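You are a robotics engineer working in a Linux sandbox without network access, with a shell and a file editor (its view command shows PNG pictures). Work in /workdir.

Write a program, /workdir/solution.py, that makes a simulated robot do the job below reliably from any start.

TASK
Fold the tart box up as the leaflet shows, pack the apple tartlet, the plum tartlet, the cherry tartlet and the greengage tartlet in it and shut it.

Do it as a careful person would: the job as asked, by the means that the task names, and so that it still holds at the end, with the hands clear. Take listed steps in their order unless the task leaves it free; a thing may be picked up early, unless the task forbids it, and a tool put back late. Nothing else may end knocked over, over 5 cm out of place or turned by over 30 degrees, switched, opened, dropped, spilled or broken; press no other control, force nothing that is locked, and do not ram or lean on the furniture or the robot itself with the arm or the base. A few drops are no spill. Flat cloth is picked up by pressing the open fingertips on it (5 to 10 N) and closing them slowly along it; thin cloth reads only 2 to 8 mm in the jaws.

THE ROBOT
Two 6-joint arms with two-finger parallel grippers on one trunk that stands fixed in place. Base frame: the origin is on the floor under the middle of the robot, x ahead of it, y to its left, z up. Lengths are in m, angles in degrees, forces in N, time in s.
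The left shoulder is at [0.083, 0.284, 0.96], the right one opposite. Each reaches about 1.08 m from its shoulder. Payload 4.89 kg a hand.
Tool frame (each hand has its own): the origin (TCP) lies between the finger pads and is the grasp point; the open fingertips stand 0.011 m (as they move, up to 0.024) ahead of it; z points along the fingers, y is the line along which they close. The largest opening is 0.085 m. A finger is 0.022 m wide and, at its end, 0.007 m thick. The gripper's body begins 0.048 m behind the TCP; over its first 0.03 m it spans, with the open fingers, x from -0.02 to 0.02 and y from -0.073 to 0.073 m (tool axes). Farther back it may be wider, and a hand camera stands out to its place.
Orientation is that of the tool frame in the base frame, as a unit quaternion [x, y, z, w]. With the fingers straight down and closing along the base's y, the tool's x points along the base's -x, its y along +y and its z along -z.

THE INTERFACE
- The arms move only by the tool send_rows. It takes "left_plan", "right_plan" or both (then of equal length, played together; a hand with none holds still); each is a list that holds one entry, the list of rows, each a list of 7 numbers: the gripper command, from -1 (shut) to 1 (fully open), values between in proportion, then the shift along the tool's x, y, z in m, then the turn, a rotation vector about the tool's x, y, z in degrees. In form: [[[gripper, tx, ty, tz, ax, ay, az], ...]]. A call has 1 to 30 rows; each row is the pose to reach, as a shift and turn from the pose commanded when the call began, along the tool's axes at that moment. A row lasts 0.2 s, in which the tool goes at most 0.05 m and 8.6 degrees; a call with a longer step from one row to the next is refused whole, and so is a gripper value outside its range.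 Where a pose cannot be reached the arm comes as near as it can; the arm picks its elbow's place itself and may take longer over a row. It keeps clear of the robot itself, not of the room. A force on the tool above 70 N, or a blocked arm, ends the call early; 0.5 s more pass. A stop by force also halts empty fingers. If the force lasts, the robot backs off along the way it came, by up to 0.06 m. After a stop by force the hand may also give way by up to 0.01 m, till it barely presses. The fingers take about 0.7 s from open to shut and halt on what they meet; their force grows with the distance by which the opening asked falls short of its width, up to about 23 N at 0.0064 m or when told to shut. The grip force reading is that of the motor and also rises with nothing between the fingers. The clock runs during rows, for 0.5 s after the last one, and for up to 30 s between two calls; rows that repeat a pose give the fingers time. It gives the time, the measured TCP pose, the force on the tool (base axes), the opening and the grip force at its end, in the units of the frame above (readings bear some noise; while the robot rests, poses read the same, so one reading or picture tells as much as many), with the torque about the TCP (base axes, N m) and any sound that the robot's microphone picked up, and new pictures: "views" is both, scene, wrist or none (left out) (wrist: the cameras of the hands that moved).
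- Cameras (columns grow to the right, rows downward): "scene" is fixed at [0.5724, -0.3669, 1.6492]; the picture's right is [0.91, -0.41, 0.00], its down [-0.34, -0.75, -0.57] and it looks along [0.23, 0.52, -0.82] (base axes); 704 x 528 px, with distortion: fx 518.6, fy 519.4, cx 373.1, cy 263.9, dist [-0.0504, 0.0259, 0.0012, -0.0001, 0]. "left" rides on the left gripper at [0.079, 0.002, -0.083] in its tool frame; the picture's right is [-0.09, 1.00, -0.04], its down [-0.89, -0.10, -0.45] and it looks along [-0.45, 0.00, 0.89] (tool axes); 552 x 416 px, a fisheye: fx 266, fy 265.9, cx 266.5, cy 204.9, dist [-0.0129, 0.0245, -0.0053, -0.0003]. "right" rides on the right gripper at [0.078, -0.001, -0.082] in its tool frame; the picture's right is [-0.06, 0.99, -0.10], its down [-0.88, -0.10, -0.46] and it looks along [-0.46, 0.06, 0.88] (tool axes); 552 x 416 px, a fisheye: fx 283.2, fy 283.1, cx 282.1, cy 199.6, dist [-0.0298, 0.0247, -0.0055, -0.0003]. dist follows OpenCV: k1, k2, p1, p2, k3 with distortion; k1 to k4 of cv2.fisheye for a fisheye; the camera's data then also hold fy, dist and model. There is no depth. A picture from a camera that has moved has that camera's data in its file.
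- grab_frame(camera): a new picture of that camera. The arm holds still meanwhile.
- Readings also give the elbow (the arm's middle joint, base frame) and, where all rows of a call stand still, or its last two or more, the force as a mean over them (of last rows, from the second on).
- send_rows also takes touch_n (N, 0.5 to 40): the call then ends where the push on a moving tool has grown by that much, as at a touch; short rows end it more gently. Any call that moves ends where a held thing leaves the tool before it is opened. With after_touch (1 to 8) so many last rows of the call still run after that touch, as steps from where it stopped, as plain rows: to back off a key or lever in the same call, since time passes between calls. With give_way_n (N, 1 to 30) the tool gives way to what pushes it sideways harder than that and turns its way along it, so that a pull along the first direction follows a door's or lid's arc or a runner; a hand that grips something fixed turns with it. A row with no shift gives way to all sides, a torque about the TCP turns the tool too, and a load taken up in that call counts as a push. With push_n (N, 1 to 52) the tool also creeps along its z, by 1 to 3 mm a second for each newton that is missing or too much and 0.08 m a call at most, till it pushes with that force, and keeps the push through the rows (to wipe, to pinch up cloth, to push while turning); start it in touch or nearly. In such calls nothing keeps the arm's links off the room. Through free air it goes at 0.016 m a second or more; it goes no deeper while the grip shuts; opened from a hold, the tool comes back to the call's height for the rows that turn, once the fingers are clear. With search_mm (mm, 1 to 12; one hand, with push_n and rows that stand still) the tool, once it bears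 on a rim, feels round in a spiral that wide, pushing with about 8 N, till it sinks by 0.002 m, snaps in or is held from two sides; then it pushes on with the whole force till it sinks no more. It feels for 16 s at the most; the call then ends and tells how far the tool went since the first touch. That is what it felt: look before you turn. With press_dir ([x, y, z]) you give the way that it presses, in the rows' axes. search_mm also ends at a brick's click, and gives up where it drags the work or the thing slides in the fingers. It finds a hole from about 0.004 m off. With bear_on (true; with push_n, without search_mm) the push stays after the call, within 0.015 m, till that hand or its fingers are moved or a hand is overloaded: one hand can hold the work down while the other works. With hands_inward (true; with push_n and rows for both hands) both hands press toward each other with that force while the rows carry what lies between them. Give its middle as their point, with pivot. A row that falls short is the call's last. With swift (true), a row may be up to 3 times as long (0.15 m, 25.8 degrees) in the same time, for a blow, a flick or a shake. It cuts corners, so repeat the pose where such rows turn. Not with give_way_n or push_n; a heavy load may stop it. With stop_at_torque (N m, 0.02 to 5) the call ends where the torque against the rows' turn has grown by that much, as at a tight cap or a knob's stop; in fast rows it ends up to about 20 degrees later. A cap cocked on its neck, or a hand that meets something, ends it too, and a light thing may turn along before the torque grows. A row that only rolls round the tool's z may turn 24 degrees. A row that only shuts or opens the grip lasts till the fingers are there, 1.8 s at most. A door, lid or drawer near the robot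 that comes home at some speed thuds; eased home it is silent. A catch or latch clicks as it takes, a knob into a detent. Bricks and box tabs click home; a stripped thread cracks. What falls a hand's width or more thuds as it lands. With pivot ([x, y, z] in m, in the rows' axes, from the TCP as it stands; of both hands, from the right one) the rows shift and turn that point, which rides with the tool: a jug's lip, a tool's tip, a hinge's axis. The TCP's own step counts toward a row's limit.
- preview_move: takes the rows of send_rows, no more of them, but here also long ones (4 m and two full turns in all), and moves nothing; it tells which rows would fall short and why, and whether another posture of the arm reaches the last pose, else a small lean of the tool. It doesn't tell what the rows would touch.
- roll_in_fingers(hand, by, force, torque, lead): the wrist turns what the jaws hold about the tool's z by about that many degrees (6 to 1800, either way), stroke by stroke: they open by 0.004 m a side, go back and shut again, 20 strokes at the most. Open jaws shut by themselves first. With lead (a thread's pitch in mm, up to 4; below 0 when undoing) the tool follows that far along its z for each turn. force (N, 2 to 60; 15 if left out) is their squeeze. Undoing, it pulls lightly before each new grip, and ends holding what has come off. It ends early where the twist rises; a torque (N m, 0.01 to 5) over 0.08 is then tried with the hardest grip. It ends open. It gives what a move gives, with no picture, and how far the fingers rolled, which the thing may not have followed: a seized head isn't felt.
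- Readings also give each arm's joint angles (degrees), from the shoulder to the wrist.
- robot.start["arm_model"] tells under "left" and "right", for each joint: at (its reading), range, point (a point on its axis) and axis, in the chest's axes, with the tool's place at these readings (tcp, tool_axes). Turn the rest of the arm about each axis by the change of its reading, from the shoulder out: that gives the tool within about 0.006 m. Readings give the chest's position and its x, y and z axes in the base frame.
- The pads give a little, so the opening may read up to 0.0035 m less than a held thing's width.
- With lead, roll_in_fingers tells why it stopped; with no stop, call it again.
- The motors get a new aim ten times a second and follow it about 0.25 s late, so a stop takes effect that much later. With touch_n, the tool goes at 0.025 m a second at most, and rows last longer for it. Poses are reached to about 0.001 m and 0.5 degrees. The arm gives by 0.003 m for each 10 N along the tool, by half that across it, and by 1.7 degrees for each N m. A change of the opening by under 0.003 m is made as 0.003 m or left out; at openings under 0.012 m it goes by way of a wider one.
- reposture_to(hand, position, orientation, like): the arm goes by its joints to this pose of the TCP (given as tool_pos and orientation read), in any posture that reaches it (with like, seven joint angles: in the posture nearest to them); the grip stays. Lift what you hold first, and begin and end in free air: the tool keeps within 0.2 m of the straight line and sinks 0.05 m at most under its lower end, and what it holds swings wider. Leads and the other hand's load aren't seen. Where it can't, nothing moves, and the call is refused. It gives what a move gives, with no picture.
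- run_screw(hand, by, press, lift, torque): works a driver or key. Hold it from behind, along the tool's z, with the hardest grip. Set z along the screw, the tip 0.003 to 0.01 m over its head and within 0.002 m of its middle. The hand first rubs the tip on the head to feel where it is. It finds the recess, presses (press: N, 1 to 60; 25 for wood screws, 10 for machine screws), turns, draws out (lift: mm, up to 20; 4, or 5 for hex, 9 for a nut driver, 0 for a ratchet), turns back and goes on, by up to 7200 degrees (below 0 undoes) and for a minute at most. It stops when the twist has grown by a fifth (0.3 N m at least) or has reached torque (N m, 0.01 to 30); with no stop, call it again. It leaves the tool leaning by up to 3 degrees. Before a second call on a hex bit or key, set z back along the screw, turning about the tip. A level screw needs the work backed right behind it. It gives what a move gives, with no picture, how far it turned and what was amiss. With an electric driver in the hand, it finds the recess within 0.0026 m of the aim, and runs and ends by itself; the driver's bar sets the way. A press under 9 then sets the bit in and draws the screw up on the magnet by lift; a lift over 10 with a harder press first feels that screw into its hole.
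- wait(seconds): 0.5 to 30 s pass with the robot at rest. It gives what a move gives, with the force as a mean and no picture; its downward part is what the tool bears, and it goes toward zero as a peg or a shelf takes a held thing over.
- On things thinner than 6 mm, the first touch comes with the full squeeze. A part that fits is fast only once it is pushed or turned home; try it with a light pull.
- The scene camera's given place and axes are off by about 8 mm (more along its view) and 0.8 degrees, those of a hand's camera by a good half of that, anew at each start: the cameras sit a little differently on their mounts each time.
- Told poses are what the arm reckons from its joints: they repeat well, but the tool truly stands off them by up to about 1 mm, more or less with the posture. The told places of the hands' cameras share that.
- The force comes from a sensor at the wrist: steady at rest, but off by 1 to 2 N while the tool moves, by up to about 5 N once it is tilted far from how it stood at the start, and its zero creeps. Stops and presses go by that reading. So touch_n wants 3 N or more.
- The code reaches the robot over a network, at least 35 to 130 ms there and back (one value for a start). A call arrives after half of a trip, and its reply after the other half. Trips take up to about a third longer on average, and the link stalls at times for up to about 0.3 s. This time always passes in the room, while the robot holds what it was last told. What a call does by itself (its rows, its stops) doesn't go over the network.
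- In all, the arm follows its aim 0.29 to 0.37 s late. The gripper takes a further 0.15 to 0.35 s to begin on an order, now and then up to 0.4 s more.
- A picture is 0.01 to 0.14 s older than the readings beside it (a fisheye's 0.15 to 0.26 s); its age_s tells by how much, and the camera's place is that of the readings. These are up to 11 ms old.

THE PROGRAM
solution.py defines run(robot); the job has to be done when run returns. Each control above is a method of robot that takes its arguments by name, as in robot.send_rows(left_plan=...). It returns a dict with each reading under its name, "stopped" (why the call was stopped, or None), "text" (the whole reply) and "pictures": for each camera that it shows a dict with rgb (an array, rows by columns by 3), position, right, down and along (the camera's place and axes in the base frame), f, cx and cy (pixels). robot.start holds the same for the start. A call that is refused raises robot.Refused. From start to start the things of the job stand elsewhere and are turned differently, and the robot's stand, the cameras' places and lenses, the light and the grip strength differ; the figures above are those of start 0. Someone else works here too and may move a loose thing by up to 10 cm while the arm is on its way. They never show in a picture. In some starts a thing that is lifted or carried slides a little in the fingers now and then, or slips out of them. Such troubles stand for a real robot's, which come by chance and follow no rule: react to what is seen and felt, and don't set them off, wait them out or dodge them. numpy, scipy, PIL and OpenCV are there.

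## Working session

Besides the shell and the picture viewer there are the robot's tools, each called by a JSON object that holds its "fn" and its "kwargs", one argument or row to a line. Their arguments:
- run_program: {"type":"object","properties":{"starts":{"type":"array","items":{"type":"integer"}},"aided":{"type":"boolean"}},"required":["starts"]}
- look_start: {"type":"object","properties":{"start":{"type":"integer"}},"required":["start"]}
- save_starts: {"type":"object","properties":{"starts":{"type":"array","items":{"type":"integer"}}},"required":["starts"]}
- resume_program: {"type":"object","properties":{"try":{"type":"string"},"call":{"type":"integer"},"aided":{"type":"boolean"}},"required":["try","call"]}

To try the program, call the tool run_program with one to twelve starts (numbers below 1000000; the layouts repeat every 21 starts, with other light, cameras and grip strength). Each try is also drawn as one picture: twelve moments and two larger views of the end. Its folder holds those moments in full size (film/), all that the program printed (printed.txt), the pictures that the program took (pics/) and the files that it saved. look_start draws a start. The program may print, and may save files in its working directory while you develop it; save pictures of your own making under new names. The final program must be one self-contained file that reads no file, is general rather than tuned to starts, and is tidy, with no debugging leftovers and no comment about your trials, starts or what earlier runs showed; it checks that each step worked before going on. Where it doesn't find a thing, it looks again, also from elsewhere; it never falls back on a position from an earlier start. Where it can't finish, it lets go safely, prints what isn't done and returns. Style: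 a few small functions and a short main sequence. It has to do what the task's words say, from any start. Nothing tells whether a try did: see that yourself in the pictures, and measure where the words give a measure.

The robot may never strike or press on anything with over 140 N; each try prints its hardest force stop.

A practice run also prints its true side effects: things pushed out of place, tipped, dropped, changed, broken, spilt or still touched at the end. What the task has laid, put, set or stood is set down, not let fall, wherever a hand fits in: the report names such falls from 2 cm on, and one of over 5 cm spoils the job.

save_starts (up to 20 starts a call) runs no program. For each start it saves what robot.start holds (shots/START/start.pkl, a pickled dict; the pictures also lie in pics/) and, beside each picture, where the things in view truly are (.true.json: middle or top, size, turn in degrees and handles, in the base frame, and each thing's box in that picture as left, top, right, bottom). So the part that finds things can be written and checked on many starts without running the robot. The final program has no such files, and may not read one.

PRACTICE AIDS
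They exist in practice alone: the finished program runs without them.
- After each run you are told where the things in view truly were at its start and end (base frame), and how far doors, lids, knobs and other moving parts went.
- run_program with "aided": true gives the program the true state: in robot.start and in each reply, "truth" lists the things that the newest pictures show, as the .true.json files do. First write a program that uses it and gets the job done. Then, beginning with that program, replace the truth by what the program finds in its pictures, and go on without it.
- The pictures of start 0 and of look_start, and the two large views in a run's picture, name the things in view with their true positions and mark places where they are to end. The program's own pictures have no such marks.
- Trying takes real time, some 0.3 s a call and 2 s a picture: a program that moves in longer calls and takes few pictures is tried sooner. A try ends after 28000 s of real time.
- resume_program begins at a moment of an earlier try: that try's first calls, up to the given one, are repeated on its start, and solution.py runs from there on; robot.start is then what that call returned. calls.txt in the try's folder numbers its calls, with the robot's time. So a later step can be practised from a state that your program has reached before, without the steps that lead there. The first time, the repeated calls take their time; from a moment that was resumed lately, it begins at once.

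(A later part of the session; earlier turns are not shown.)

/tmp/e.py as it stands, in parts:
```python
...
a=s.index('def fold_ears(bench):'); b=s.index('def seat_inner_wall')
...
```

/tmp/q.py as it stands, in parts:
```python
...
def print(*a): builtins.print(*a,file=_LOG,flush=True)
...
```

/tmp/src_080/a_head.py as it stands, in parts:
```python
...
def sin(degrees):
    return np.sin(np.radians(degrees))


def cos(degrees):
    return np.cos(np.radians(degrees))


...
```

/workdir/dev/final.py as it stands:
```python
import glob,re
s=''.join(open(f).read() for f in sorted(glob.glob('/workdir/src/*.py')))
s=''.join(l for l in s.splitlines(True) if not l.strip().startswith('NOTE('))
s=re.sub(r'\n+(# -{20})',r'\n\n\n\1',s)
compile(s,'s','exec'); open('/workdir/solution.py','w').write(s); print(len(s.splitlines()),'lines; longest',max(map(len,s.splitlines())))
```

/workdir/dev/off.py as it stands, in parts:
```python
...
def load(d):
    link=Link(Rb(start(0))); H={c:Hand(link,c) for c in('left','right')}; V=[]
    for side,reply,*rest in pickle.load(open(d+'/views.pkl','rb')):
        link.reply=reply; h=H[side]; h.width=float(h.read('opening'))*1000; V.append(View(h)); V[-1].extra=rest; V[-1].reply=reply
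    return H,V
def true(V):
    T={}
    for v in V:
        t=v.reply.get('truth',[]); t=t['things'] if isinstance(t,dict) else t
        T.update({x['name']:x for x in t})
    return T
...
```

```bash
cd /workdir && cat src/c_view.py src/d_plan.py src/e_bench.py
```

```text
# ---------------------------------------------------------------- seeing

class View:
    """The newest picture from a hand's fisheye camera."""

    def __init__(self, hand):
        self.hand, self.picture = hand, hand.link.reply["pictures"][hand.side]
        self.tip, self.tool, self.width = hand.tip, hand.measured()[1], hand.width

    def camera(self):
        """The camera's place and axes, with the error of its mount taken out."""
        axes = np.array([self.picture[name] for name in ("right", "down", "along")]).T
        place = np.array(self.picture["position"]) * 1000 + axes @ self.hand.mount[:3]
        return place, axes @ turn(self.hand.mount[3:])

    def rays(self, points):
        place, axes = self.camera()
        return (points - place) @ axes

    def behind_fingers(self, points):
        eye = (self.camera()[0] - self.tip) @ self.tool
        rays = (points - self.tip) @ self.tool - eye
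        crossing = eye + rays * (eye[0] - 13) / np.maximum(-rays[..., :1], 1)
        aside = np.abs(crossing[..., 1]) - self.width / 2
        return (crossing[..., 2] < 4) & (aside > -2) & (aside < 10 - 0.58 * crossing[..., 2])

    def colours(self, points):
        """The colours seen at these points; NaN where they are out of sight."""
        picture = self.picture
        x, y, z = np.moveaxis(self.rays(points), -1, 0)
        radius = np.hypot(x, y) + 1e-9
        angle = np.arctan2(radius, z)
        scale = angle * np.polyval([*picture["dist"][::-1], 1], angle ** 2) / radius
        scale[(angle > 1.1) | self.behind_fingers(points)] = 1e6
        pixel = [picture["cy"] + picture["fy"] * y * scale, picture["cx"] + picture["f"] * x * scale]
        planes = np.moveaxis(picture["rgb"], -1, 0).astype(np.float32)
        return np.stack([map_coordinates(p, pixel, order=1, cval=np.nan) for p in planes], -1)


def grid(x_range, y_range, z, step):
    x, y = np.meshgrid(np.arange(*x_range, step), np.arange(*y_range, step), indexing="ij")
    return np.stack([x, y, np.full(x.shape, z)], -1).astype(float)


def brightness(colours):
    return np.log(colours.mean(-1) + 8)


def slopes(image, blur):
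    """The picture's gradient, with strong edges counting no more than clear ones."""
    slope = np.nan_to_num([gaussian_filter(image, blur, order) for order in ((1, 0), (0, 1))]) * blur
    return np.moveaxis(slope / np.sqrt((slope ** 2).sum(0) + 0.1 ** 2), 0, -1)


def correlate(image, kernel):
    return cv2.filter2D(image, -1, kernel, borderType=cv2.BORDER_CONSTANT)


def search(views, outline, table_z, yaws, within):
    """Where, within a part of the table, a light shape with this outline fits best: score and frame."""
    step = 4
    cells = grid((300, 1300), (-650, 900), table_z + outline[0, 0, 2], step)
    field = sum(slopes(brightness(view.colours(cells)), 1.5) for view in views).astype(np.float32)
    field[~within(cells)] = 0
    size = int(np.linalg.norm(outline[0, :, :2], axis=1).max() / step) + 1
    best = (-np.inf, None)
    for yaw in yaws:
        points, normals = outline[:, :, :2] @ turn(UP * yaw)[:2, :2].T
        kernel = np.zeros((2 * size + 1, 2 * size + 1, 2), np.float32)
        np.add.at(kernel, tuple(np.round(points / step).astype(int).T + size), -normals)
        score = sum(correlate(field[..., k], kernel[..., k]) for k in (0, 1))
        if score.max() > best[0]:
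            best = (score.max(), Frame(*cells.reshape(-1, 3)[score.argmax(), :2], table_z, yaw))
    return best


def edges(view, frame, outline, span):
    """For each point of the outline, the nearest step from light to dark, and whether it is clear."""
    offsets = np.arange(-span - 3, span + 3.1, 0.25)
    lines = frame.world(outline[0][:, None] + offsets[:, None] * outline[1][:, None])
    grey = (view.colours(lines).mean(-1) + 8) ** 1.5
    fall = np.nan_to_num(-gaussian_filter1d(grey, 4, axis=1, order=1))[:, 12:-12]
    rows, at = np.arange(len(fall)), fall.argmax(1) + 12
    clear = (grey[rows, at - 12] > 1.5 * grey[rows, at + 12]) & (np.abs(offsets[at]) < span)
    return lines[rows, at], clear


def fit(views, frame, outline, spans=(14, 5, 3), calibrate=False):
    """Fits the outline to the pictures; returns its frame and the share of it that was seen.

    With calibrate, the errors of the cameras' mounts are fitted too."""
    hands = list(dict.fromkeys(view.hand for view in views)) if calibrate else []
    usual = np.r_[frame.origin[:2], frame.yaw, 0, np.zeros(6 * len(hands))]
    spread = [100, 100, 100, 1] + [5, 5, 5, 0.5, 0.5, 0.5] * len(hands)

    def misses(values):
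        trial = Frame(*values[:2], frame.origin[2], values[2])
        for hand, mount in zip(hands, values[4:].reshape(-1, 6)):
            hand.mount = mount
        found = []
        for view, (rays, clear) in zip(views, sightings):
            place, axes = view.camera()
            place, rays = trial.local(place), rays @ axes.T @ trial.axes
            hits = place + rays * ((outline[0, :, 2] - place[2]) / rays[:, 2])[:, None]
            found.append((((hits - outline[0]) * outline[1]).sum(1) - values[3])[clear])
        return np.concatenate(found)

    def costs(values):
        found = misses(values) * 4 / span
        return np.r_[np.sign(found) * np.sqrt(np.log1p(found ** 2)) * span / 4, (values - usual) / spread]

    for span in spans:
        sightings = [edges(view, frame, outline, span) for view in views]
        sightings = [(view.rays(points), clear) for view, (points, clear) in zip(views, sightings)]
        start = np.concatenate([frame.origin[:2], [frame.yaw, 0]] + [hand.mount for hand in hands])
        values = start + least_squares(lambda change: costs(start + change), np.zeros(len(start))).x
        share = (np.abs(misses(values)) < 2).sum() / (outline.shape[1] * len(views))
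        frame = Frame(*values[:2], frame.origin[2], values[2])
    return frame, share


def typical_colour(view, frame, outline, offset):
    """The median colour this far outside an outline."""
    colours = view.colours(frame.world(outline[0] + offset * outline[1]))
    return np.ma.median(np.ma.masked_invalid(colours), axis=0).filled(np.nan)


def beside(blank, cells, gap):
    return (np.abs(blank.local(cells)[..., :2] - [0, 72]) > [130 + gap, 265 + gap]).any(-1)


def roundness(image):
    """For each pixel of 1 mm, how strongly rings of a tartlet's size surround it on all four sides."""
    slope = np.nan_to_num([gaussian_filter(np.log(image + 20), (1, 1, 0), order) for order in ((1, 0, 0), (0, 1, 0))])
    slope = (slope / np.sqrt((slope ** 2).sum((0, 3), keepdims=True) + 0.08 ** 2)).astype(np.float32)
    offsets = np.mgrid[-32:33, -32:33]
    distance = np.hypot(*offsets) + 1e-9
    sides = []
    for bearing in range(0, 360, 90):
        energy = 0
        for radius in range(20, 30):
            arc = np.maximum(1 - np.abs(distance - radius), 0) * (np.tensordot(heading(bearing), offsets, 1) > 0)
            step = sum(correlate(slope[k], arc * offsets[k] / distance / arc.sum()) for k in (0, 1))
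            energy = energy + (step ** 2).sum(-1)
        sides.append(energy)
    return np.prod(sides, 0) ** 0.25


def find_tartlets(view, cells, least=1.6):
    """The cells of this 1 mm grid at which the tops of tartlets are seen, the clearest first."""
    score, tops = roundness(view.colours(cells)), []
    while score.max() > least:
        tops.append(cells.reshape(-1, 3)[score.argmax()])
        NOTE("round", score.max(), tops[-1], view)
        score[np.linalg.norm(cells - tops[-1], axis=-1) < 45] = 0
    return tops


def find_board(views, table_z, spot, within):
    _, board = search(views, BOARD, table_z, range(0, 180, 5),
                      lambda cells: within(cells) & (np.linalg.norm(cells - spot, axis=-1) < 220))
    return fit(views, board, BOARD, spans=(12, 8))[0]


def find_table_edge(views, blank):
    """A frame on the table's near edge: the straight step in colour that all pictures agree on."""
    best = (-np.inf, None)
    for yaw in np.arange(-14, 14.1, 0.5):
        frame = Frame(0, 150, blank.origin[2], yaw)
        cells = frame.world(grid((450, 800), (-450, 450), 0, 3))
        score = 1
        for view in views:
            step = gaussian_filter1d(np.log(view.colours(cells) + 8), 1.5, axis=0, order=1)
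            seen = np.isfinite(step) & beside(blank, cells, 12)[..., None]
            step = np.where(seen, step - 0.75 * step.mean(-1, keepdims=True), 0)
            step /= np.sqrt((step ** 2).sum(-1, keepdims=True) + 0.03 ** 2)
            score = score * np.linalg.norm(step.sum(1) / (seen.sum(1) + 40), axis=-1)
        if score.max() > best[0]:
            best = (score.max(), frame.at(450 + 3 * score.argmax(), 0))
    return best[1]


class Room:
    """The free room on the table, between its edge, the board and what stands at the back."""

    def __init__(self, views, edge, blank, board):
        self.edge = edge
        self.cells = grid((200, 1300), (-600, 800), blank.origin[2], 5)
        depth = self.edge.local(self.cells)[..., 0]
        taken = (depth > 500) | (self.cells[..., 1] > 790)
        for view in views:
            table, card = (brightness(typical_colour(view, blank, BLANK, offset)) for offset in (20, -10))
            light = gaussian_filter(brightness(view.colours(self.cells)), 1) > 0.55 * table + 0.45 * card
            taken |= light & (depth > 330) & beside(blank, self.cells, 12)
        taken |= (np.abs(board.local(self.cells)[..., :2]) < BOARD[0, :, :2].max(0) + 5).all(-1)
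        self.clearances = 5 * (distance_transform_edt(~taken) - distance_transform_edt(taken))

    def clearance(self, spots):
        """How far these spots, given as x + iy, are from the nearest thing."""
        spots = (spots - complex(*self.cells[0, 0, :2])) / 5
        return map_coordinates(self.clearances, [spots.real, spots.imag], order=0, mode="nearest")

    def depth(self, spots):
        """How far these spots lie inside the table's edge."""
        return ((spots - complex(*self.edge.origin[:2])) / complex(*heading(self.edge.yaw))).real


# ---------------------------------------------------------------- planning where the blank is to lie
# Here a place is a pair of complex numbers: the box's origin, and its turn as a unit number.

CENTRE = 60j
GYRATION = 170
RIM = BLANK[0, ::5, :2] @ [1, 1j]
# Edges that both fingers can push on: middle, inward direction, opening.
PUSH_EDGES = [(side * 130 + y * 1j, -side, 85) for side in (1, -1) for y in (-68, -35, 0, 35, 68)]
PUSH_EDGES += [(117.5 + 230j, -1, 56), (-117.5 + 230j, 1, 56), (-193.5j, 1j, 85), (337j, -1j, 85)]


def place_of(frame):
    return np.array([complex(*frame.origin[:2])]), np.array([complex(*heading(frame.yaw))])


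def slack(hand, table_z, places, spot, z, lean):
    """The arm's spare reach at a pose that is given in the box's frame."""
    spots, leans = places[0] + places[1] * spot, places[1] * lean
    level = np.zeros(spots.shape)
    return hand.posture(np.stack([spots.real, spots.imag, level + table_z + z, level, leans.real, leans.imag], -1))[1]


def prying_margin(bench, places, spot):
    """A panel that ends level with the table's edge cannot be pried up."""
    return 2.5 * (np.abs(bench.room.depth(places[0] + places[1] * spot) - 3.5) - 12)


def folding_margins(bench, places):
    """By how much these places meet each need of folding the tray."""
    room, z, (origins, turns) = bench.room, bench.box.origin[2], places
    skew = np.angle(turns / complex(*heading(room.edge.yaw)), deg=True)
    elbow_room = np.array([-200j, 75 - 195j, -75 - 195j, 115 - 125j, 155 + 35j])
    return np.array([3 * (9 - np.abs(skew)),
                     room.depth(origins) - 60,
                     prying_margin(bench, places, -130 - 25j),
                     room.clearance(origins[:, None] + turns[:, None] * elbow_room).min(1) - 25,
                     slack(bench.left, z, places, 120 + 35j, 40, 12),
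                     slack(bench.right, z, places, 106 - 121j, 14, -5 - 12j),
                     slack(bench.right, z, places, -79j, 80, 0)])


def shortfall(margins):
    return (np.maximum(20 - margins, 0) + 3 * np.maximum(5 - margins, 0)).sum(0)


def tray_places(bench):
    """Places nearby, square to the table's edge."""
    edge = bench.room.edge
    y = edge.local(bench.box.origin)[1]
    origins = edge.world(grid((60, 200), (y - 200, y + 120), 0, 5))[..., :2].reshape(-1, 2) @ [1, 1j]
    return origins, np.full(len(origins), complex(*heading(edge.yaw)))


def tray_clearance(bench, places):
    return bench.room.clearance(places[0][:, None] + places[1][:, None] * (TRAY[0, :, :2] @ [1, 1j])).min(1)


def best_place(bench, places, margins):
    best = (shortfall(np.array(margins)) + np.abs(places[0] - place_of(bench.box)[0]) / 20).argmin()
    return Frame(places[0][best].real, places[0][best].imag, bench.box.origin[2], bench.room.edge.yaw)


def packing_place(bench):
    """Where both hands reach the lid, and the right hand reaches into the tray."""
    places, z = tray_places(bench), bench.box.origin[2]
    clearance = tray_clearance(bench, places)
    return best_place(bench, places, [(bench.room.depth(places[0]) - 40) / 4, clearance / 4, 2 * (clearance - 20),
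                                      prying_margin(bench, places, -117.5 + 215j),
                                      slack(bench.left, z, places, 104 + 255j, 35, 12),
                                      slack(bench.right, z, places, 178j, 5, -25j),
                                      slack(bench.right, z, places, 10 + 15j, 80, 0)])


def resting_place(bench):
    """Where the box stands well inside the table's edge."""
    places = tray_places(bench)
    return best_place(bench, places, [bench.room.depth(places[0]) - 100, tray_clearance(bench, places) - 20])


def random_pushes(random, count):
    """Pushes under which the blank stays on both fingers, with its motion in its own frame."""
    middle, inward, width = np.array(PUSH_EDGES)[random.integers(len(PUSH_EDGES), size=count)].T
    force = inward * np.exp(1j * np.radians(random.uniform(-15, 15, count)))
    arm = middle + 1j * inward * (width.real / 2 - 12) * random.uniform(-1, 1, count) - CENTRE
    curvature = (np.conj(arm) * force).imag / GYRATION ** 2
    length = random.uniform(0.15, 1, count) ** 2 * np.minimum(330, 1.3 / np.abs(curvature))
    turns = np.exp(1j * (curvature * length)[:, None] * np.linspace(0, 1, 11))
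    origins = CENTRE + (turns - 1) * (force / (1j * curvature))[:, None] - turns * CENTRE
    return middle, inward, width.real, origins, turns


def push_risks(bench, middle, inward, origins, turns):
    """How badly each push crowds other things, the table's edge or the reach, and if it needs the right hand."""
    room = bench.room
    crowding = 15 - room.clearance(origins[..., None] + turns[..., None] * RIM).min(-1)
    tipping = 45 - room.depth(origins + turns * CENTRE)
    risks = [series.max(1) - np.maximum(series[:, 0], 0) for series in (crowding, tipping)]
    behind = middle[:, None] - inward[:, None] * np.r_[24, [11] * 10]
    for aside in (-50j, 50j):
        finger = origins + turns * (behind + aside * inward[:, None])
        depth = room.depth(finger)
        onto_table = (np.diff(depth) > 0) & (depth[:, :-1] < 5) & (depth[:, 1:] > -28)
        risks += [28 - room.clearance(finger).min(1), 100 * onto_table.any(1)]
    lean = 15 * inward * ((turns[:, 5] * inward).real < 0)
    left, right = (3 - slack(hand, bench.box.origin[2], (origins, turns), behind, 40, lean[:, None]).min(1)
                   for hand in (bench.left, bench.right))
    return np.maximum(risks + [np.minimum(left, right)], 0).sum(0), left > np.maximum(right, 0)


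def plan_push(bench, random):
    """The first push of a short series that brings the blank to where both hands can fold it."""
    places, spent, firsts, best = place_of(bench.box), np.zeros(1), None, (np.inf, None)
    for _ in range(8):
        parents = random.integers(len(spent), size=12000)
        middle, inward, width, origins, turns = random_pushes(random, len(parents))
        origins, turns = places[0][parents, None] + places[1][parents, None] * origins, places[1][parents, None] * turns
        risks, by_right = push_risks(bench, middle, inward, origins, turns)
        if firsts is None:
            hands = np.where(by_right, bench.right, bench.left)
            firsts, first = list(zip(hands, middle, inward, width, origins, turns)), np.arange(len(parents))
        else:
            first = first[parents]
        places = np.array([origins[:, -1], turns[:, -1]])
        spent = spent[parents] + 12 + 8 * risks + 6 * by_right
        cost = spent + shortfall(folding_margins(bench, places))
        best = min(best, (cost.min(), first[cost.argmin()]))
        order = np.argsort(cost)
        cells = np.round(places[:, order] * [[1 / 30], [6]]).T.copy().view(float)
        keep = order[np.sort(np.unique(cells, axis=0, return_index=True)[1])[:50]]
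        places, spent, first = places[:, keep], spent[keep], first[keep]
        if spent.min() + 12 >= best[0]:
            break
    return firsts[best[1]]


# ---------------------------------------------------------------- finding and placing the blank

class Bench:
    """The two hands, and what is known of the things on the table."""

    def __init__(self, robot):
        self.link = Link(robot)
        self.left, self.right = Hand(self.link, "left"), Hand(self.link, "right")
        self.box = self.board = self.room = None

    def locate(self, hand, outline, target, distance):
        """Finds the box anew by a part of its outline, from farther off if need be."""
        for farther in (0, 60, 120):
            view = hand.look(hand.viewpoint(target, distance + farther))
            box, share = fit([view], self.box, outline)
            if share < 0.7:
                _, guess = search([view], outline, self.box.origin[2], self.box.yaw + np.arange(-90, 91, 3),
                                  lambda cells: ~beside(self.box, cells, 200))
                box, share = max((box, share), fit([view], guess, outline), key=lambda found: found[1])
            if share > 0.45:
                self.box = box
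                return view
        raise Trouble("the box cannot be made out")


def survey(bench):
    """Finds the blank, the table's height, the board and the free room."""
    left, right = bench.left, bench.right
    for height in (1050, 1150):
        views = [hand.look(np.array([x, y, height, 180, lean, 0.0]))
                 for hand, x, y in ((left, 700, 330), (right, 760, -240)) for lean in (8, -20)]
        _, blank = max((search(views, BLANK, z, range(0, 360, 4), lambda cells: cells[..., 1] > -400)
                        for z in range(700, 781, 20)), key=lambda found: found[0])
        blank, share = fit(views[1:2], blank, BLANK, spans=(20, 10))
        tops = find_tartlets(views[-1], grid((550, 1200), (-600, 200), blank.origin[2] + 30, 1))
        if share > 0.3 and tops:
            break
    else:
        raise Trouble("the blank or the tartlets are not to be seen")
    right.move(right.aside)
    left.hover(blank.pose(0, 20, 40, 180 - blank.yaw))
    if left.move(raised(left.pose, -75), touch_n=4) or not left.press(-UP, 5):
        raise Trouble("the table is not where it seemed to be")
    blank.origin[2] = left.tip[2] - CARD
    bench.box, _ = fit(views, blank, BLANK, calibrate=True)
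    bench.board = find_board(views[2:], blank.origin[2], np.median(tops[:3], 0),
                             lambda cells: beside(bench.box, cells, 15))
    bench.room = Room(views, find_table_edge(views[::2], bench.box), bench.box, bench.board)


def push(bench, hand, middle, inward, width, origins, turns):
    """Pushes the blank by an edge, with both fingers, through these places."""
    fingers = middle + inward * np.add.outer([0, -35], [1j * (width / 2 + 7), -1j * (width / 2 + 7)]).ravel()
    overhang = -bench.room.depth(origins[:, None] + turns[:, None] * fingers).max(1)
    levels = bench.box.origin[2] - np.clip(overhang / 2 - 6, 0, 10)  # the card sags beyond the table's edge
    toward_robot = (turns[len(turns) // 2] * inward).real < 0
    lean = 15 * toward_robot

    def behind(index, gap, height):
        way = turns[index] * inward
        spot = origins[index] + turns[index] * middle - way * (11 * cos(lean) + gap)
        return np.array([spot.real, spot.imag, levels[index] + 11 * sin(lean) + height,
                         np.angle(way if toward_robot else -way, deg=True), lean * way.real, lean * way.imag])

    if hand is bench.right:
        bench.left.move(bench.left.aside)
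    hand.hover(behind(0, 13, 100), behind(0, 13, 25), width=width)
    if hand.move(behind(0, 13, 0.5), touch_n=7):
        if hand.move(*(behind(index, 0, 0.5) for index in range(len(turns))), touch_n=15):
            hand.move(behind(-1, 5, 3))
    hand.move(raised(hand.pose, 80))
    if hand is bench.right:
        hand.move(hand.aside)
    bench.box = Frame(origins[-1].real, origins[-1].imag, bench.box.origin[2], np.angle(turns[-1], deg=True))


def hold_blank(bench, view):
    """Calibrates the cameras on the blank and pins it; returns whether it was still in its place."""
    left, right, box = bench.left, bench.right, bench.box
    views = [view, left.look(left.viewpoint(box.pose(0, 200, 0, 90), 260)),
             right.look(right.viewpoint(box.pose(0, -100, 0, 270, 0, -12), 260)),
             right.look(right.viewpoint(box.pose(0, -45, 0, 180, 0, -30), 230))]
    box, _ = fit(views, box, BLANK, calibrate=True)
    right.hover(box.pose(0, -45, 50, 180, 0, -30))
    right.pin(box.pose(0, -45, CARD, 180, 0, -30))
    bench.box = box
    bench.locate(left, BLANK[:, BLANK[0, :, 1] > 0], box.pose(0, 150, 0, 90), 260)
    return np.linalg.norm(bench.box.origin - box.origin) < 12


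def lay_out(bench):
    """Pushes the blank to where both hands can work on it, and holds it down there."""
    for pushes in range(16):
        view = bench.locate(bench.left, BLANK, bench.box.pose(0, 70, 0, 180 - bench.box.yaw), 380)
        if folding_margins(bench, place_of(bench.box)).min() < -1.5 * pushes:
            push(bench, *plan_push(bench, np.random.default_rng(pushes)))
        elif hold_blank(bench, view):
            return
        else:
            bench.right.hover(raised(bench.right.pose, 100), bench.right.aside)
    raise Trouble("the blank could not be brought within reach of both hands")
```

```bash
cd /workdir && ls; ls shots | tr '\n' ' '; ls shots/3 shots/3/pics; ls runs/080_start32 runs/080_start32/film; python - <<'EOF'
import json,glob
for f in sorted(glob.glob('/workdir/shots/*/pics/*scene.true.json'))[:40]:
    t=json.load(open(f)); t=t['things'] if isinstance(t,dict) else t
    for x in t:
        if x['name']=='leaflet': print(f.split('/')[3],{k:v for k,v in x.items() if k!='name'})
EOF
```

```text
dev
pics
runs
shots
solution.py
src
start0
0 1 10 11 12 13 14 15 16 17 18 19 2 20 21 22 23 24 25 26 27 28 29 3 30 31 32 33 34 35 36 37 38 39 4 5 6 7 8 9 shots/3:
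pics
start.pkl

shots/3/pics:
000_left.json
000_left.png
000_left.true.json
000_right.json
000_right.png
000_right.true.json
000_scene.json
000_scene.png
000_scene.true.json
runs/080_start32:
calls.txt
film
film.png
log.txt
pics
printed.txt
solution.py
state_fold_ears.pkl
state_fold_lid_panels.pkl
state_fold_sides.pkl
state_lay_out.pkl
state_pack.pkl
state_raise_back.pkl
state_raise_front.pkl
state_roll_inner_wall.pkl
state_shut_lid.pkl
views.pkl

runs/080_start32/film:
00_0s.png
01_71s.png
02_146s.png
03_226s.png
04_326s.png
05_465s.png
06_554s.png
07_655s.png
08_809s.png
09_999s.png
10_1082s.png
11_1117s.png
```

```bash
cd /workdir && cat > /tmp/leaf.py <<'EOF'
import pickle,glob,numpy as np,cv2
from PIL import Image
out=[]
for d in sorted(glob.glob('runs/080_*')):
    V=pickle.load(open(d+'/views.pkl','rb')); best=None
    for side,r,mount,box,step in V[:8]:
        t=r.get('truth',[]); t=t['things'] if isinstance(t,dict) else t
        for x in t:
            if x['name']!='leaflet': continue
            p=r['pictures'][side]; c=np.array(x['centre']); a=np.radians(x['yaw'])
            u=np.array([np.cos(a),np.sin(a),0]); h=np.array([-np.sin(a),np.cos(a),0]); tl=np.radians(55)
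            v=h*np.cos(tl)+np.array([0,0,np.sin(tl)])
            U,W=np.meshgrid(np.linspace(-.24,.24,420),np.linspace(.17,-.17,300))
            P=c+U[...,None]*u+W[...,None]*v-np.array(p['position'])
            X,Y,Z=(P@np.array(p[k]) for k in('right','down','along'))
            R=np.hypot(X,Y); A=np.arctan2(R,Z); s=A*np.polyval([*p['dist'][::-1],1],A**2)/R
            mx,my=p['cx']+p['f']*X*s,p['cy']+p['fy']*Y*s
            vis=((mx>0)&(mx<551)&(my>0)&(my<260)).mean()
            if best is None or vis>best[0]: best=(vis,cv2.remap(p['rgb'],mx.astype('f4'),my.astype('f4'),cv2.INTER_CUBIC))
    if best: out.append(best); print(d,round(best[0],2))
out=[o[1] for o in sorted(out,key=lambda o:-o[0])[:9]]
Image.fromarray(np.vstack([np.hstack(out[i:i+3]) for i in(0,3,6)])).save('pics/a.png')
EOF
python /tmp/leaf.py
```

```text
runs/080_start22 0.18
runs/080_start25 0.02
runs/080_start32 0.16Traceback (most recent call last):
  File "/tmp/leaf.py", line 22, in <module>
    Image.fromarray(np.vstack([np.hstack(out[i:i+3]) for i in(0,3,6)])).save('pics/a.png')
                               ~~~~~~~~~^^^^^^^^^^^^
    return _nx.concatenate(arrs, 1, dtype=dtype, casting=casting)
           ~~~~~~~~~~~~~~~^^^^^^^^^^^^^^^^^^^^^^^^^^^^^^^^^^^^^^^
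ValueError: need at least one array to concatenate
```

View /workdir/pics/a.png

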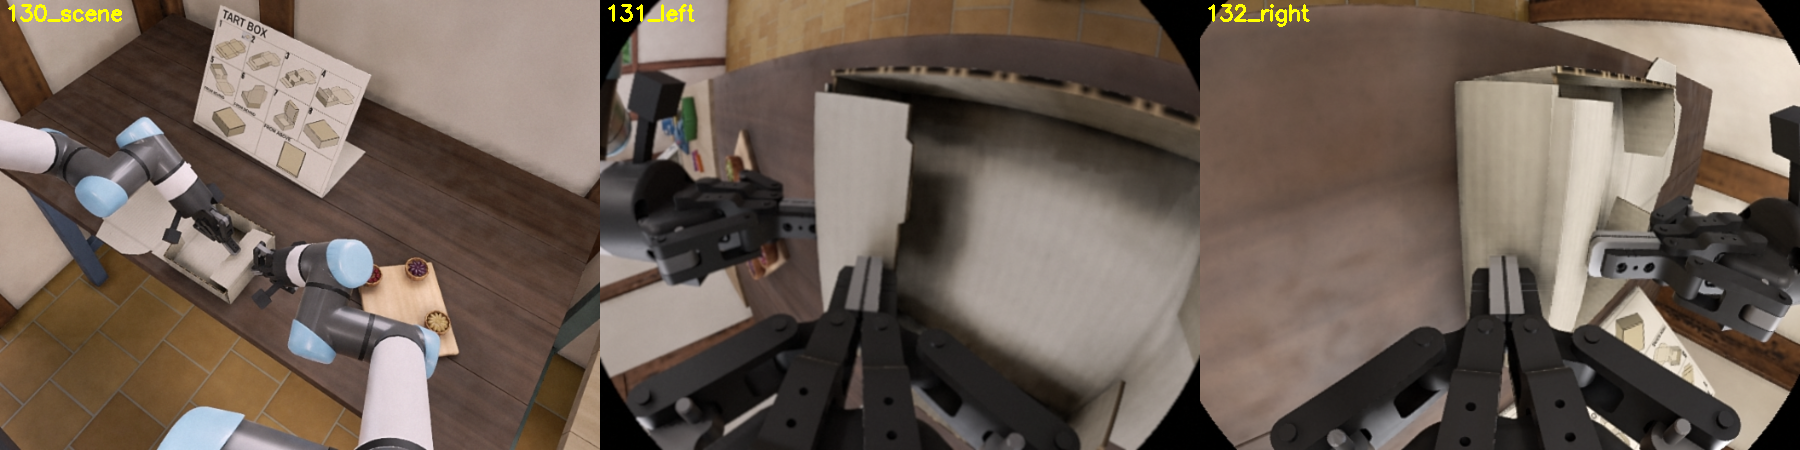

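```bash
cd /workdir && cat > /tmp/leaf.py <<'EOF'
import glob,numpy as np,cv2
ref=cv2.imread('runs/080_start32/film/08_809s.png'); s=ref.shape[1]/266.7
quad=np.float32([[63-26.6,505-400],[104-26.6,458-400],[146-26.6,497-400],[106-26.6,549-400]])*s
W,H=400,290
R=cv2.warpPerspective(ref,cv2.getPerspectiveTransform(quad,np.float32([[0,0],[W,0],[W,H],[0,H]])),(W,H),flags=cv2.INTER_CUBIC)
f=cv2.AffineFeature_create(cv2.SIFT_create(),3); g=cv2.SIFT_create(); k0,d0=f.detectAndCompute(R,None); out=[]
for d in sorted(glob.glob('runs/080_*')):
    best=(0,None)
    for p in sorted(glob.glob(d+'/film/*'))[::2]+sorted(glob.glob(d+'/film/*'))[-1:]:
        im=cv2.resize(cv2.imread(p),None,fx=2,fy=2,interpolation=cv2.INTER_CUBIC); k,e=g.detectAndCompute(im,None)
        m=[a for a,b in cv2.BFMatcher().knnMatch(d0,e,k=2) if a.distance<.8*b.distance]
        if len(m)<8: continue
        M,ok=cv2.findHomography(np.float32([k0[a.queryIdx].pt for a in m]),np.float32([k[a.trainIdx].pt for a in m]),cv2.USAC_MAGSAC,3)
        if M is None: continue
        n=len({a.trainIdx for a,o in zip(m,ok) if o})
        if n>best[0]: best=(n,cv2.warpPerspective(im,M,(W,H),flags=cv2.INTER_CUBIC|cv2.WARP_INVERSE_MAP))
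    im=best[1] if best[0] else np.zeros_like(R); cv2.putText(im,d[-2:],(350,25),0,.8,(0,0,255),2); out.append(im)
cv2.imwrite('pics/a.png',np.vstack([np.hstack(out[i:i+4]) for i in(0,4,8)]))
EOF
python /tmp/leaf.py
```

```text
(no output)
```

View /workdir/pics/a.png

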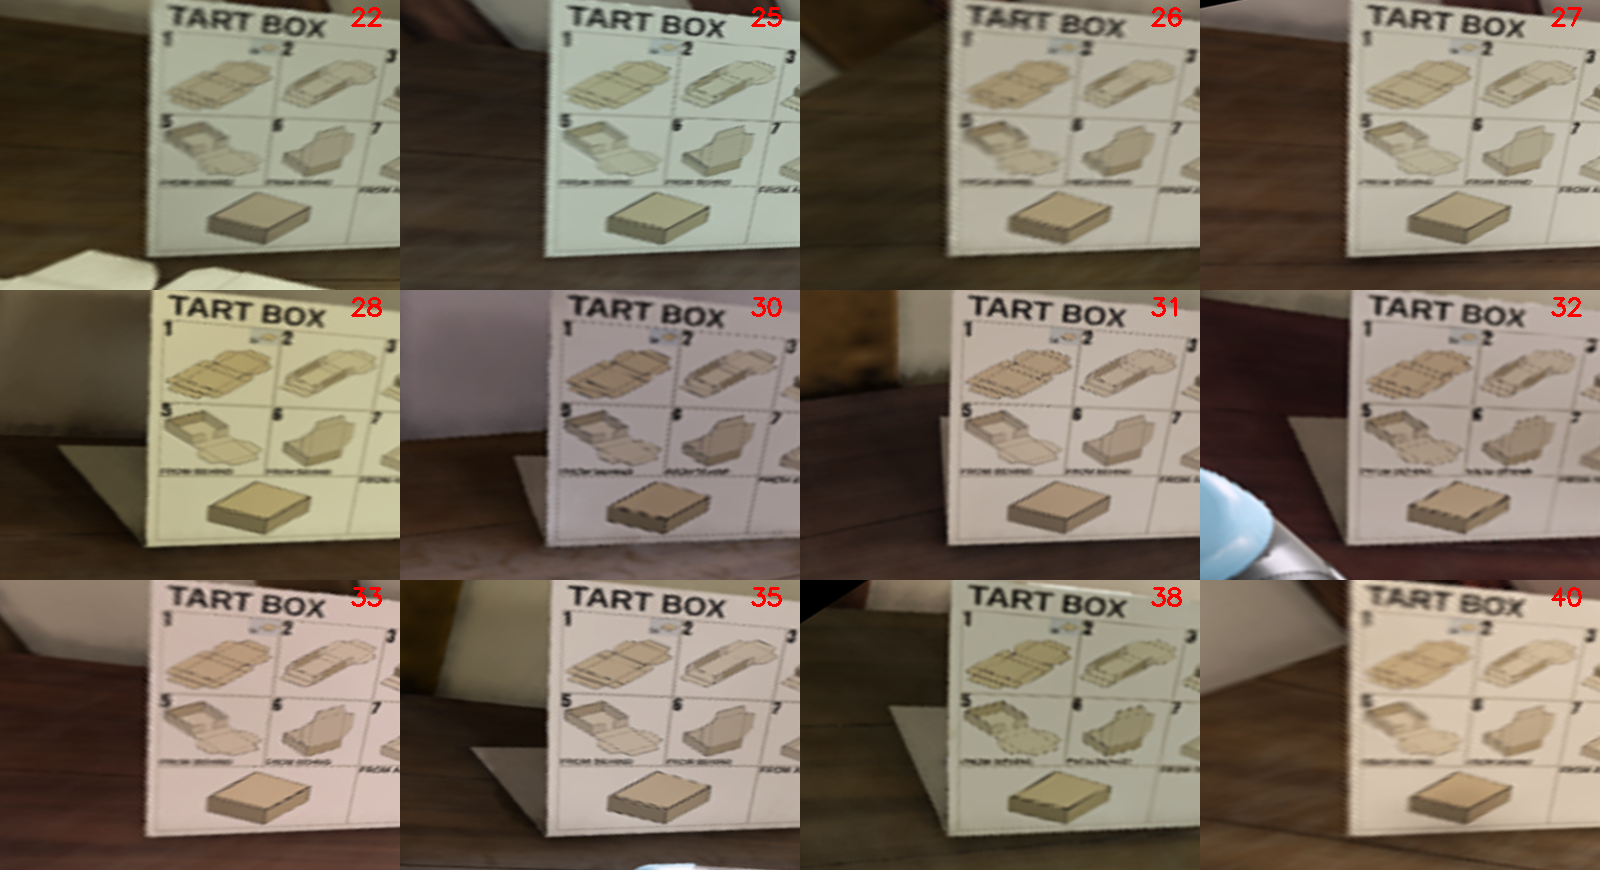

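```bash
cd /workdir && python dev/final.py && python -m pyflakes solution.py 2>&1 | head; grep -c NOTE solution.py
```

```text
1230 lines; longest 121
python3.13: No module named pyflakes
0
```

{"fn": "run_program", "kwargs": {
  "starts": [41,42,44,45,50,55,57,58,60,63,66,71]
}}

```text
start 41: the program ran to its end; ended at 813 s after 325 calls; force stops 0; side effects: none; picture: runs/081_start41/film.png
truly, at the start (base frame, m): tart box middle [0.731, 0.066, 0.738], turned -4.0 degrees; apple tartlet middle [0.937, -0.122, 0.759], turned -64.0 degrees; tart box inside top [0.731, 0.067, 0.74], turned -4.0 degrees; plum tartlet middle [0.986, -0.196, 0.759], turned -150.0 degrees; cherry tartlet middle [0.833, -0.216, 0.759], turned 175.0 degrees; greengage tartlet middle [0.887, -0.285, 0.759], turned -118.0 degrees; tart box left back ear middle [0.634, 0.181, 0.738], turned to 0.0 degrees (shut 90.0, open 0.0); tart box left side middle [0.627, 0.072, 0.738], turned to -0.0 degrees (shut 90.0, open 0.0); tart box back wall middle [0.738, 0.175, 0.738], turned to -0.0 degrees (shut 90.0, open 0.0); tart box left lid wing middle [0.651, 0.289, 0.738], turned to 0.0 degrees (shut 90.0, open 0.0); tart box inner wall middle [0.72, -0.101, 0.738], turned to 0.0 degrees (shut 90.0, open 0.0); tart box left front ear middle [0.619, -0.037, 0.738], turned to -0.0 degrees (shut 90.0, open 0.0); tart box lid middle [0.745, 0.279, 0.738], turned to 0.0 degrees (shut 90.0, open 0.0); tart box wall top middle [0.722, -0.073, 0.738], turned to -0.0 degrees (shut 90.0, open 0.0); tart box front wall middle [0.724, -0.044, 0.738], turned to -0.0 degrees (shut 90.0, open 0.0); tart box right back ear middle [0.842, 0.168, 0.738], turned to 0.0 degrees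 (shut 90.0, open 0.0)
truly, at the end (base frame, m): tart box middle [0.718, 0.072, 0.738], turned -1.0 degrees; tart box inside top [0.718, 0.073, 0.74], turned -1.0 degrees; greengage tartlet middle [0.688, 0.045, 0.75], turned -73.0 degrees; tart box lid middle [0.718, 0.077, 0.786], turned to 92.9 degrees (shut 90.0, open 0.0); tart box wall top middle [0.718, -0.009, 0.79], turned to 90.5 degrees (shut 90.0, open 0.0); tart box inner wall middle [0.718, -0.006, 0.764], turned to 88.7 degrees (shut 90.0, open 0.0); tart box lid flap middle [0.718, -0.002, 0.762], turned to 87.2 degrees (shut 90.0, open 0.0); tart box right lid wing middle [0.793, 0.074, 0.766], turned to 89.7 degrees (shut 90.0, open 0.0); tart box front wall middle [0.718, -0.013, 0.764], turned to 89.4 degrees (shut 90.0, open 0.0); tart box right side middle [0.798, 0.071, 0.764], turned to 89.5 degrees (shut 90.0, open 0.0); tart box left front ear middle [0.668, -0.009, 0.764], turned to 89.6 degrees (shut 90.0, open 0.0); tart box left lid wing middle [0.644, 0.075, 0.766], turned to 89.2 degrees (shut 90.0, open 0.0); tart box left side middle [0.639, 0.072, 0.764], turned to 89.5 degrees (shut 90.0, open 0.0); tart box back wall middle [0.719, 0.156, 0.764], turned to 89.5 degrees (shut 90.0, open 0.0); tart box right back ear middle [0.77, 0.152, 0.764], turned to 89.6 degrees (shut 90.0, open 0.0); tart box left back ear middle [0.668, 0.153, 0.764], turned to 89.6 degrees (shut 90.0, open 0.0)
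truly, parts that move: tart box left back ear turns from 90 (shut) to 0 (open) degrees: 0 at the start, -41.3 to 148.3 on the way, 89.6 at the end; tart box left side turns from 90 (shut) to 0 (open) degrees: -0 at the start, -0 to 150 on the way, 89.5 at the end; tart box back wall turns from 90 (shut) to 0 (open) degrees: -0 at the start, -0.1 to 90.5 on the way, 89.5 at the end; tart box left lid wing turns from 90 (shut) to 0 (open) degrees: 0 at the start, 0 to 152.2 on the way, 89.2 at the end; tart box inner wall turns from 90 (shut) to 0 (open) degrees: 0 at the start, 0 to 128.6 on the way, 88.7 at the end; tart box left front ear turns from 90 (shut) to 0 (open) degrees: -0 at the start, -41.3 to 145.3 on the way, 89.6 at the end; tart box lid turns from 90 (shut) to 0 (open) degrees: 0 at the start, -0.5 to 92.9 on the way, 92.9 at the end; tart box wall top turns from 90 (shut) to 0 (open) degrees: -0 at the start, -0 to 91.8 on the way, 90.5 at the end
The box is folded, packed and shut.

start 42: the program ran to its end; ended at 987 s after 388 calls; force stops 0; side effects: none; picture: runs/081_start42/film.png
truly, at the start (base frame, m): tart box middle [0.833, 0.425, 0.74], turned -178.0 degrees; apple tartlet middle [0.957, -0.135, 0.761], turned -59.0 degrees; tart box inside top [0.833, 0.424, 0.742], turned -178.0 degrees; plum tartlet middle [0.842, -0.204, 0.761], turned -137.0 degrees; cherry tartlet middle [0.939, -0.214, 0.761], turned 58.0 degrees; greengage tartlet middle [0.892, -0.118, 0.761], turned -175.0 degrees; tart box right back ear middle [0.731, 0.313, 0.74], turned to 0.0 degrees (shut 90.0, open 0.0); tart box right lid wing middle [0.744, 0.205, 0.74], turned to 0.0 degrees (shut 90.0, open 0.0); tart box right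 side middle [0.728, 0.422, 0.74], turned to -0.0 degrees (shut 90.0, open 0.0); tart box back wall middle [0.836, 0.315, 0.74], turned to -0.0 degrees (shut 90.0, open 0.0); pastry board middle [0.915, -0.159, 0.745], turned -30.0 degrees; tart box right front ear middle [0.725, 0.532, 0.74], turned to -0.0 degrees (shut 90.0, open 0.0); tart box lid middle [0.839, 0.211, 0.74], turned to 0.0 degrees (shut 90.0, open 0.0)
truly, at the end (base frame, m): tart box middle [0.777, 0.094, 0.74], turned 1.0 degrees; apple tartlet middle [0.808, 0.067, 0.752], turned -174.0 degrees; tart box inside top [0.777, 0.096, 0.742], turned 1.0 degrees; tart box lid middle [0.776, 0.099, 0.788], turned to 92.5 degrees (shut 90.0, open 0.0); tart box wall top middle [0.778, 0.013, 0.791], turned to 92.0 degrees (shut 90.0, open 0.0); tart box inner wall middle [0.778, 0.017, 0.766], turned to 87.2 degrees (shut 90.0, open 0.0); tart box right lid wing middle [0.852, 0.098, 0.768], turned to 88.0 degrees (shut 90.0, open 0.0); tart box lid flap middle [0.778, 0.021, 0.764], turned to 87.7 degrees (shut 90.0, open 0.0); tart box front wall middle [0.778, 0.01, 0.766], turned to 89.4 degrees (shut 90.0, open 0.0); tart box right side middle [0.856, 0.096, 0.766], turned to 89.5 degrees (shut 90.0, open 0.0); tart box left front ear middle [0.728, 0.013, 0.766], turned to 89.6 degrees (shut 90.0, open 0.0); tart box left lid wing middle [0.702, 0.096, 0.768], turned to 89.2 degrees (shut 90.0, open 0.0); tart box left side middle [0.697, 0.093, 0.766], turned to 89.5 degrees (shut 90.0, open 0.0); tart box right back ear middle [0.826, 0.176, 0.766], turned to 89.6 degrees (shut 90.0, open 0.0); tart box back wall middle [0.775, 0.178, 0.766], turned to 89.9 degrees (shut 90.0, open 0.0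); tart box left back ear middle [0.725, 0.174, 0.766], turned to 89.6 degrees (shut 90.0, open 0.0)
truly, parts that move: tart box right back ear turns from 90 (shut) to 0 (open) degrees: 0 at the start, -27.4 to 147.1 on the way, 89.6 at the end; tart box right lid wing turns from 90 (shut) to 0 (open) degrees: 0 at the start, 0 to 150 on the way, 88 at the end; tart box right side turns from 90 (shut) to 0 (open) degrees: -0 at the start, -0 to 146.1 on the way, 89.5 at the end; tart box back wall turns from 90 (shut) to 0 (open) degrees: -0 at the start, -0.3 to 90.5 on the way, 89.9 at the end; tart box right front ear turns from 90 (shut) to 0 (open) degrees: -0 at the start, -27.4 to 144.5 on the way, 89.6 at the end; tart box lid turns from 90 (shut) to 0 (open) degrees: 0 at the start, -0.4 to 92.5 on the way, 92.5 at the end; tart box left back ear turns from 90 (shut) to 0 (open) degrees: 0 at the start, -48.2 to 147.4 on the way, 89.6 at the end; tart box front wall turns from 90 (shut) to 0 (open) degrees: -0 at the start, -0.1 to 90.6 on the way, 89.4 at the end
The box is folded, packed and shut.

start 44: the program ran to its end; ended at 826 s after 338 calls; force stops 0; side effects: none; picture: runs/081_start44/film.png
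truly, at the start (base frame, m): tart box middle [0.796, 0.131, 0.747], turned 15.0 degrees; apple tartlet middle [0.872, -0.261, 0.769], turned 123.0 degrees; tart box inside top [0.796, 0.133, 0.748], turned 15.0 degrees; plum tartlet middle [0.818, -0.388, 0.769], turned 68.0 degrees; cherry tartlet middle [0.898, -0.338, 0.769], turned -4.0 degrees; greengage tartlet middle [0.785, -0.304, 0.769], turned 113.0 degrees; tart box left back ear middle [0.667, 0.208, 0.747], turned to 0.0 degrees (shut 90.0, open 0.0); tart box left side middle [0.696, 0.103, 0.747], turned to -0.0 degrees (shut 90.0, open 0.0); tart box left lid wing middle [0.648, 0.315, 0.747], turned to 0.0 degrees (shut 90.0, open 0.0); tart box left front ear middle [0.725, -0.003, 0.747], turned to -0.0 degrees (shut 90.0, open 0.0); tart box back wall middle [0.767, 0.237, 0.747], turned to -0.0 degrees (shut 90.0, open 0.0); pastry board middle [0.859, -0.312, 0.752], turned -66.0 degrees; tart box lid middle [0.739, 0.337, 0.747], turned to 0.0 degrees (shut 90.0, open 0.0)
truly, at the end (base frame, m): tart box middle [0.749, 0.097, 0.747], turned -4.0 degrees; tart box inside top [0.749, 0.099, 0.748], turned -4.0 degrees; tart box lid middle [0.749, 0.103, 0.794], turned to 93.5 degrees (shut 90.0, open 0.0); tart box wall top middle [0.743, 0.016, 0.798], turned to 88.0 degrees (shut 90.0, open 0.0); tart box inner wall middle [0.743, 0.02, 0.773], turned to 91.2 degrees (shut 90.0, open 0.0); tart box right lid wing middle [0.824, 0.095, 0.775], turned to 88.2 degrees (shut 90.0, open 0.0); tart box lid flap middle [0.743, 0.024, 0.77], turned to 86.5 degrees (shut 90.0, open 0.0); tart box front wall middle [0.743, 0.013, 0.772], turned to 89.4 degrees (shut 90.0, open 0.0); tart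 box right side middle [0.828, 0.091, 0.772], turned to 89.5 degrees (shut 90.0, open 0.0); tart box left front ear middle [0.693, 0.02, 0.773], turned to 89.6 degrees (shut 90.0, open 0.0); tart box left lid wing middle [0.675, 0.106, 0.775], turned to 89.0 degrees (shut 90.0, open 0.0); tart box left side middle [0.67, 0.103, 0.772], turned to 89.6 degrees (shut 90.0, open 0.0); tart box right back ear middle [0.805, 0.174, 0.773], turned to 89.5 degrees (shut 90.0, open 0.0); tart box back wall middle [0.755, 0.181, 0.772], turned to 88.9 degrees (shut 90.0, open 0.0); tart box left back ear middle [0.704, 0.182, 0.773], turned to 89.5 degrees (shut 90.0, open 0.0); leaflet middle [1.076, 0.048, 0.878], turned -103.0 degrees
truly, parts that move: tart box left back ear turns from 90 (shut) to 0 (open) degrees: 0 at the start, -42.4 to 147.9 on the way, 89.5 at the end; tart box left side turns from 90 (shut) to 0 (open) degrees: -0 at the start, -0.4 to 150.3 on the way, 89.6 at the end; tart box left lid wing turns from 90 (shut) to 0 (open) degrees: 0 at the start, 0 to 151.7 on the way, 89 at the end; tart box left front ear turns from 90 (shut) to 0 (open) degrees: -0 at the start, -42.4 to 144.7 on the way, 89.6 at the end; tart box back wall turns from 90 (shut) to 0 (open) degrees: -0 at the start, -0.1 to 90.5 on the way, 88.9 at the end; tart box lid turns from 90 (shut) to 0 (open) degrees: 0 at the start, -0.5 to 93.5 on the way, 93.5 at the end; tart box lid flap turns from 90 (shut) to 0 (open) degrees: 0 at the start, 0 to 117.8 on the way, 86.5 at the end; tart box right lid wing turns from 90 (shut) to 0 (open) degrees: 0 at the start, 0 to 150.6 on the way, 88.2 at the end
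The box is folded, packed and shut.

start 45: the program ran to its end; ended at 256 s after 93 calls; force stops 0; side effects: none; picture: runs/081_start45/film.png
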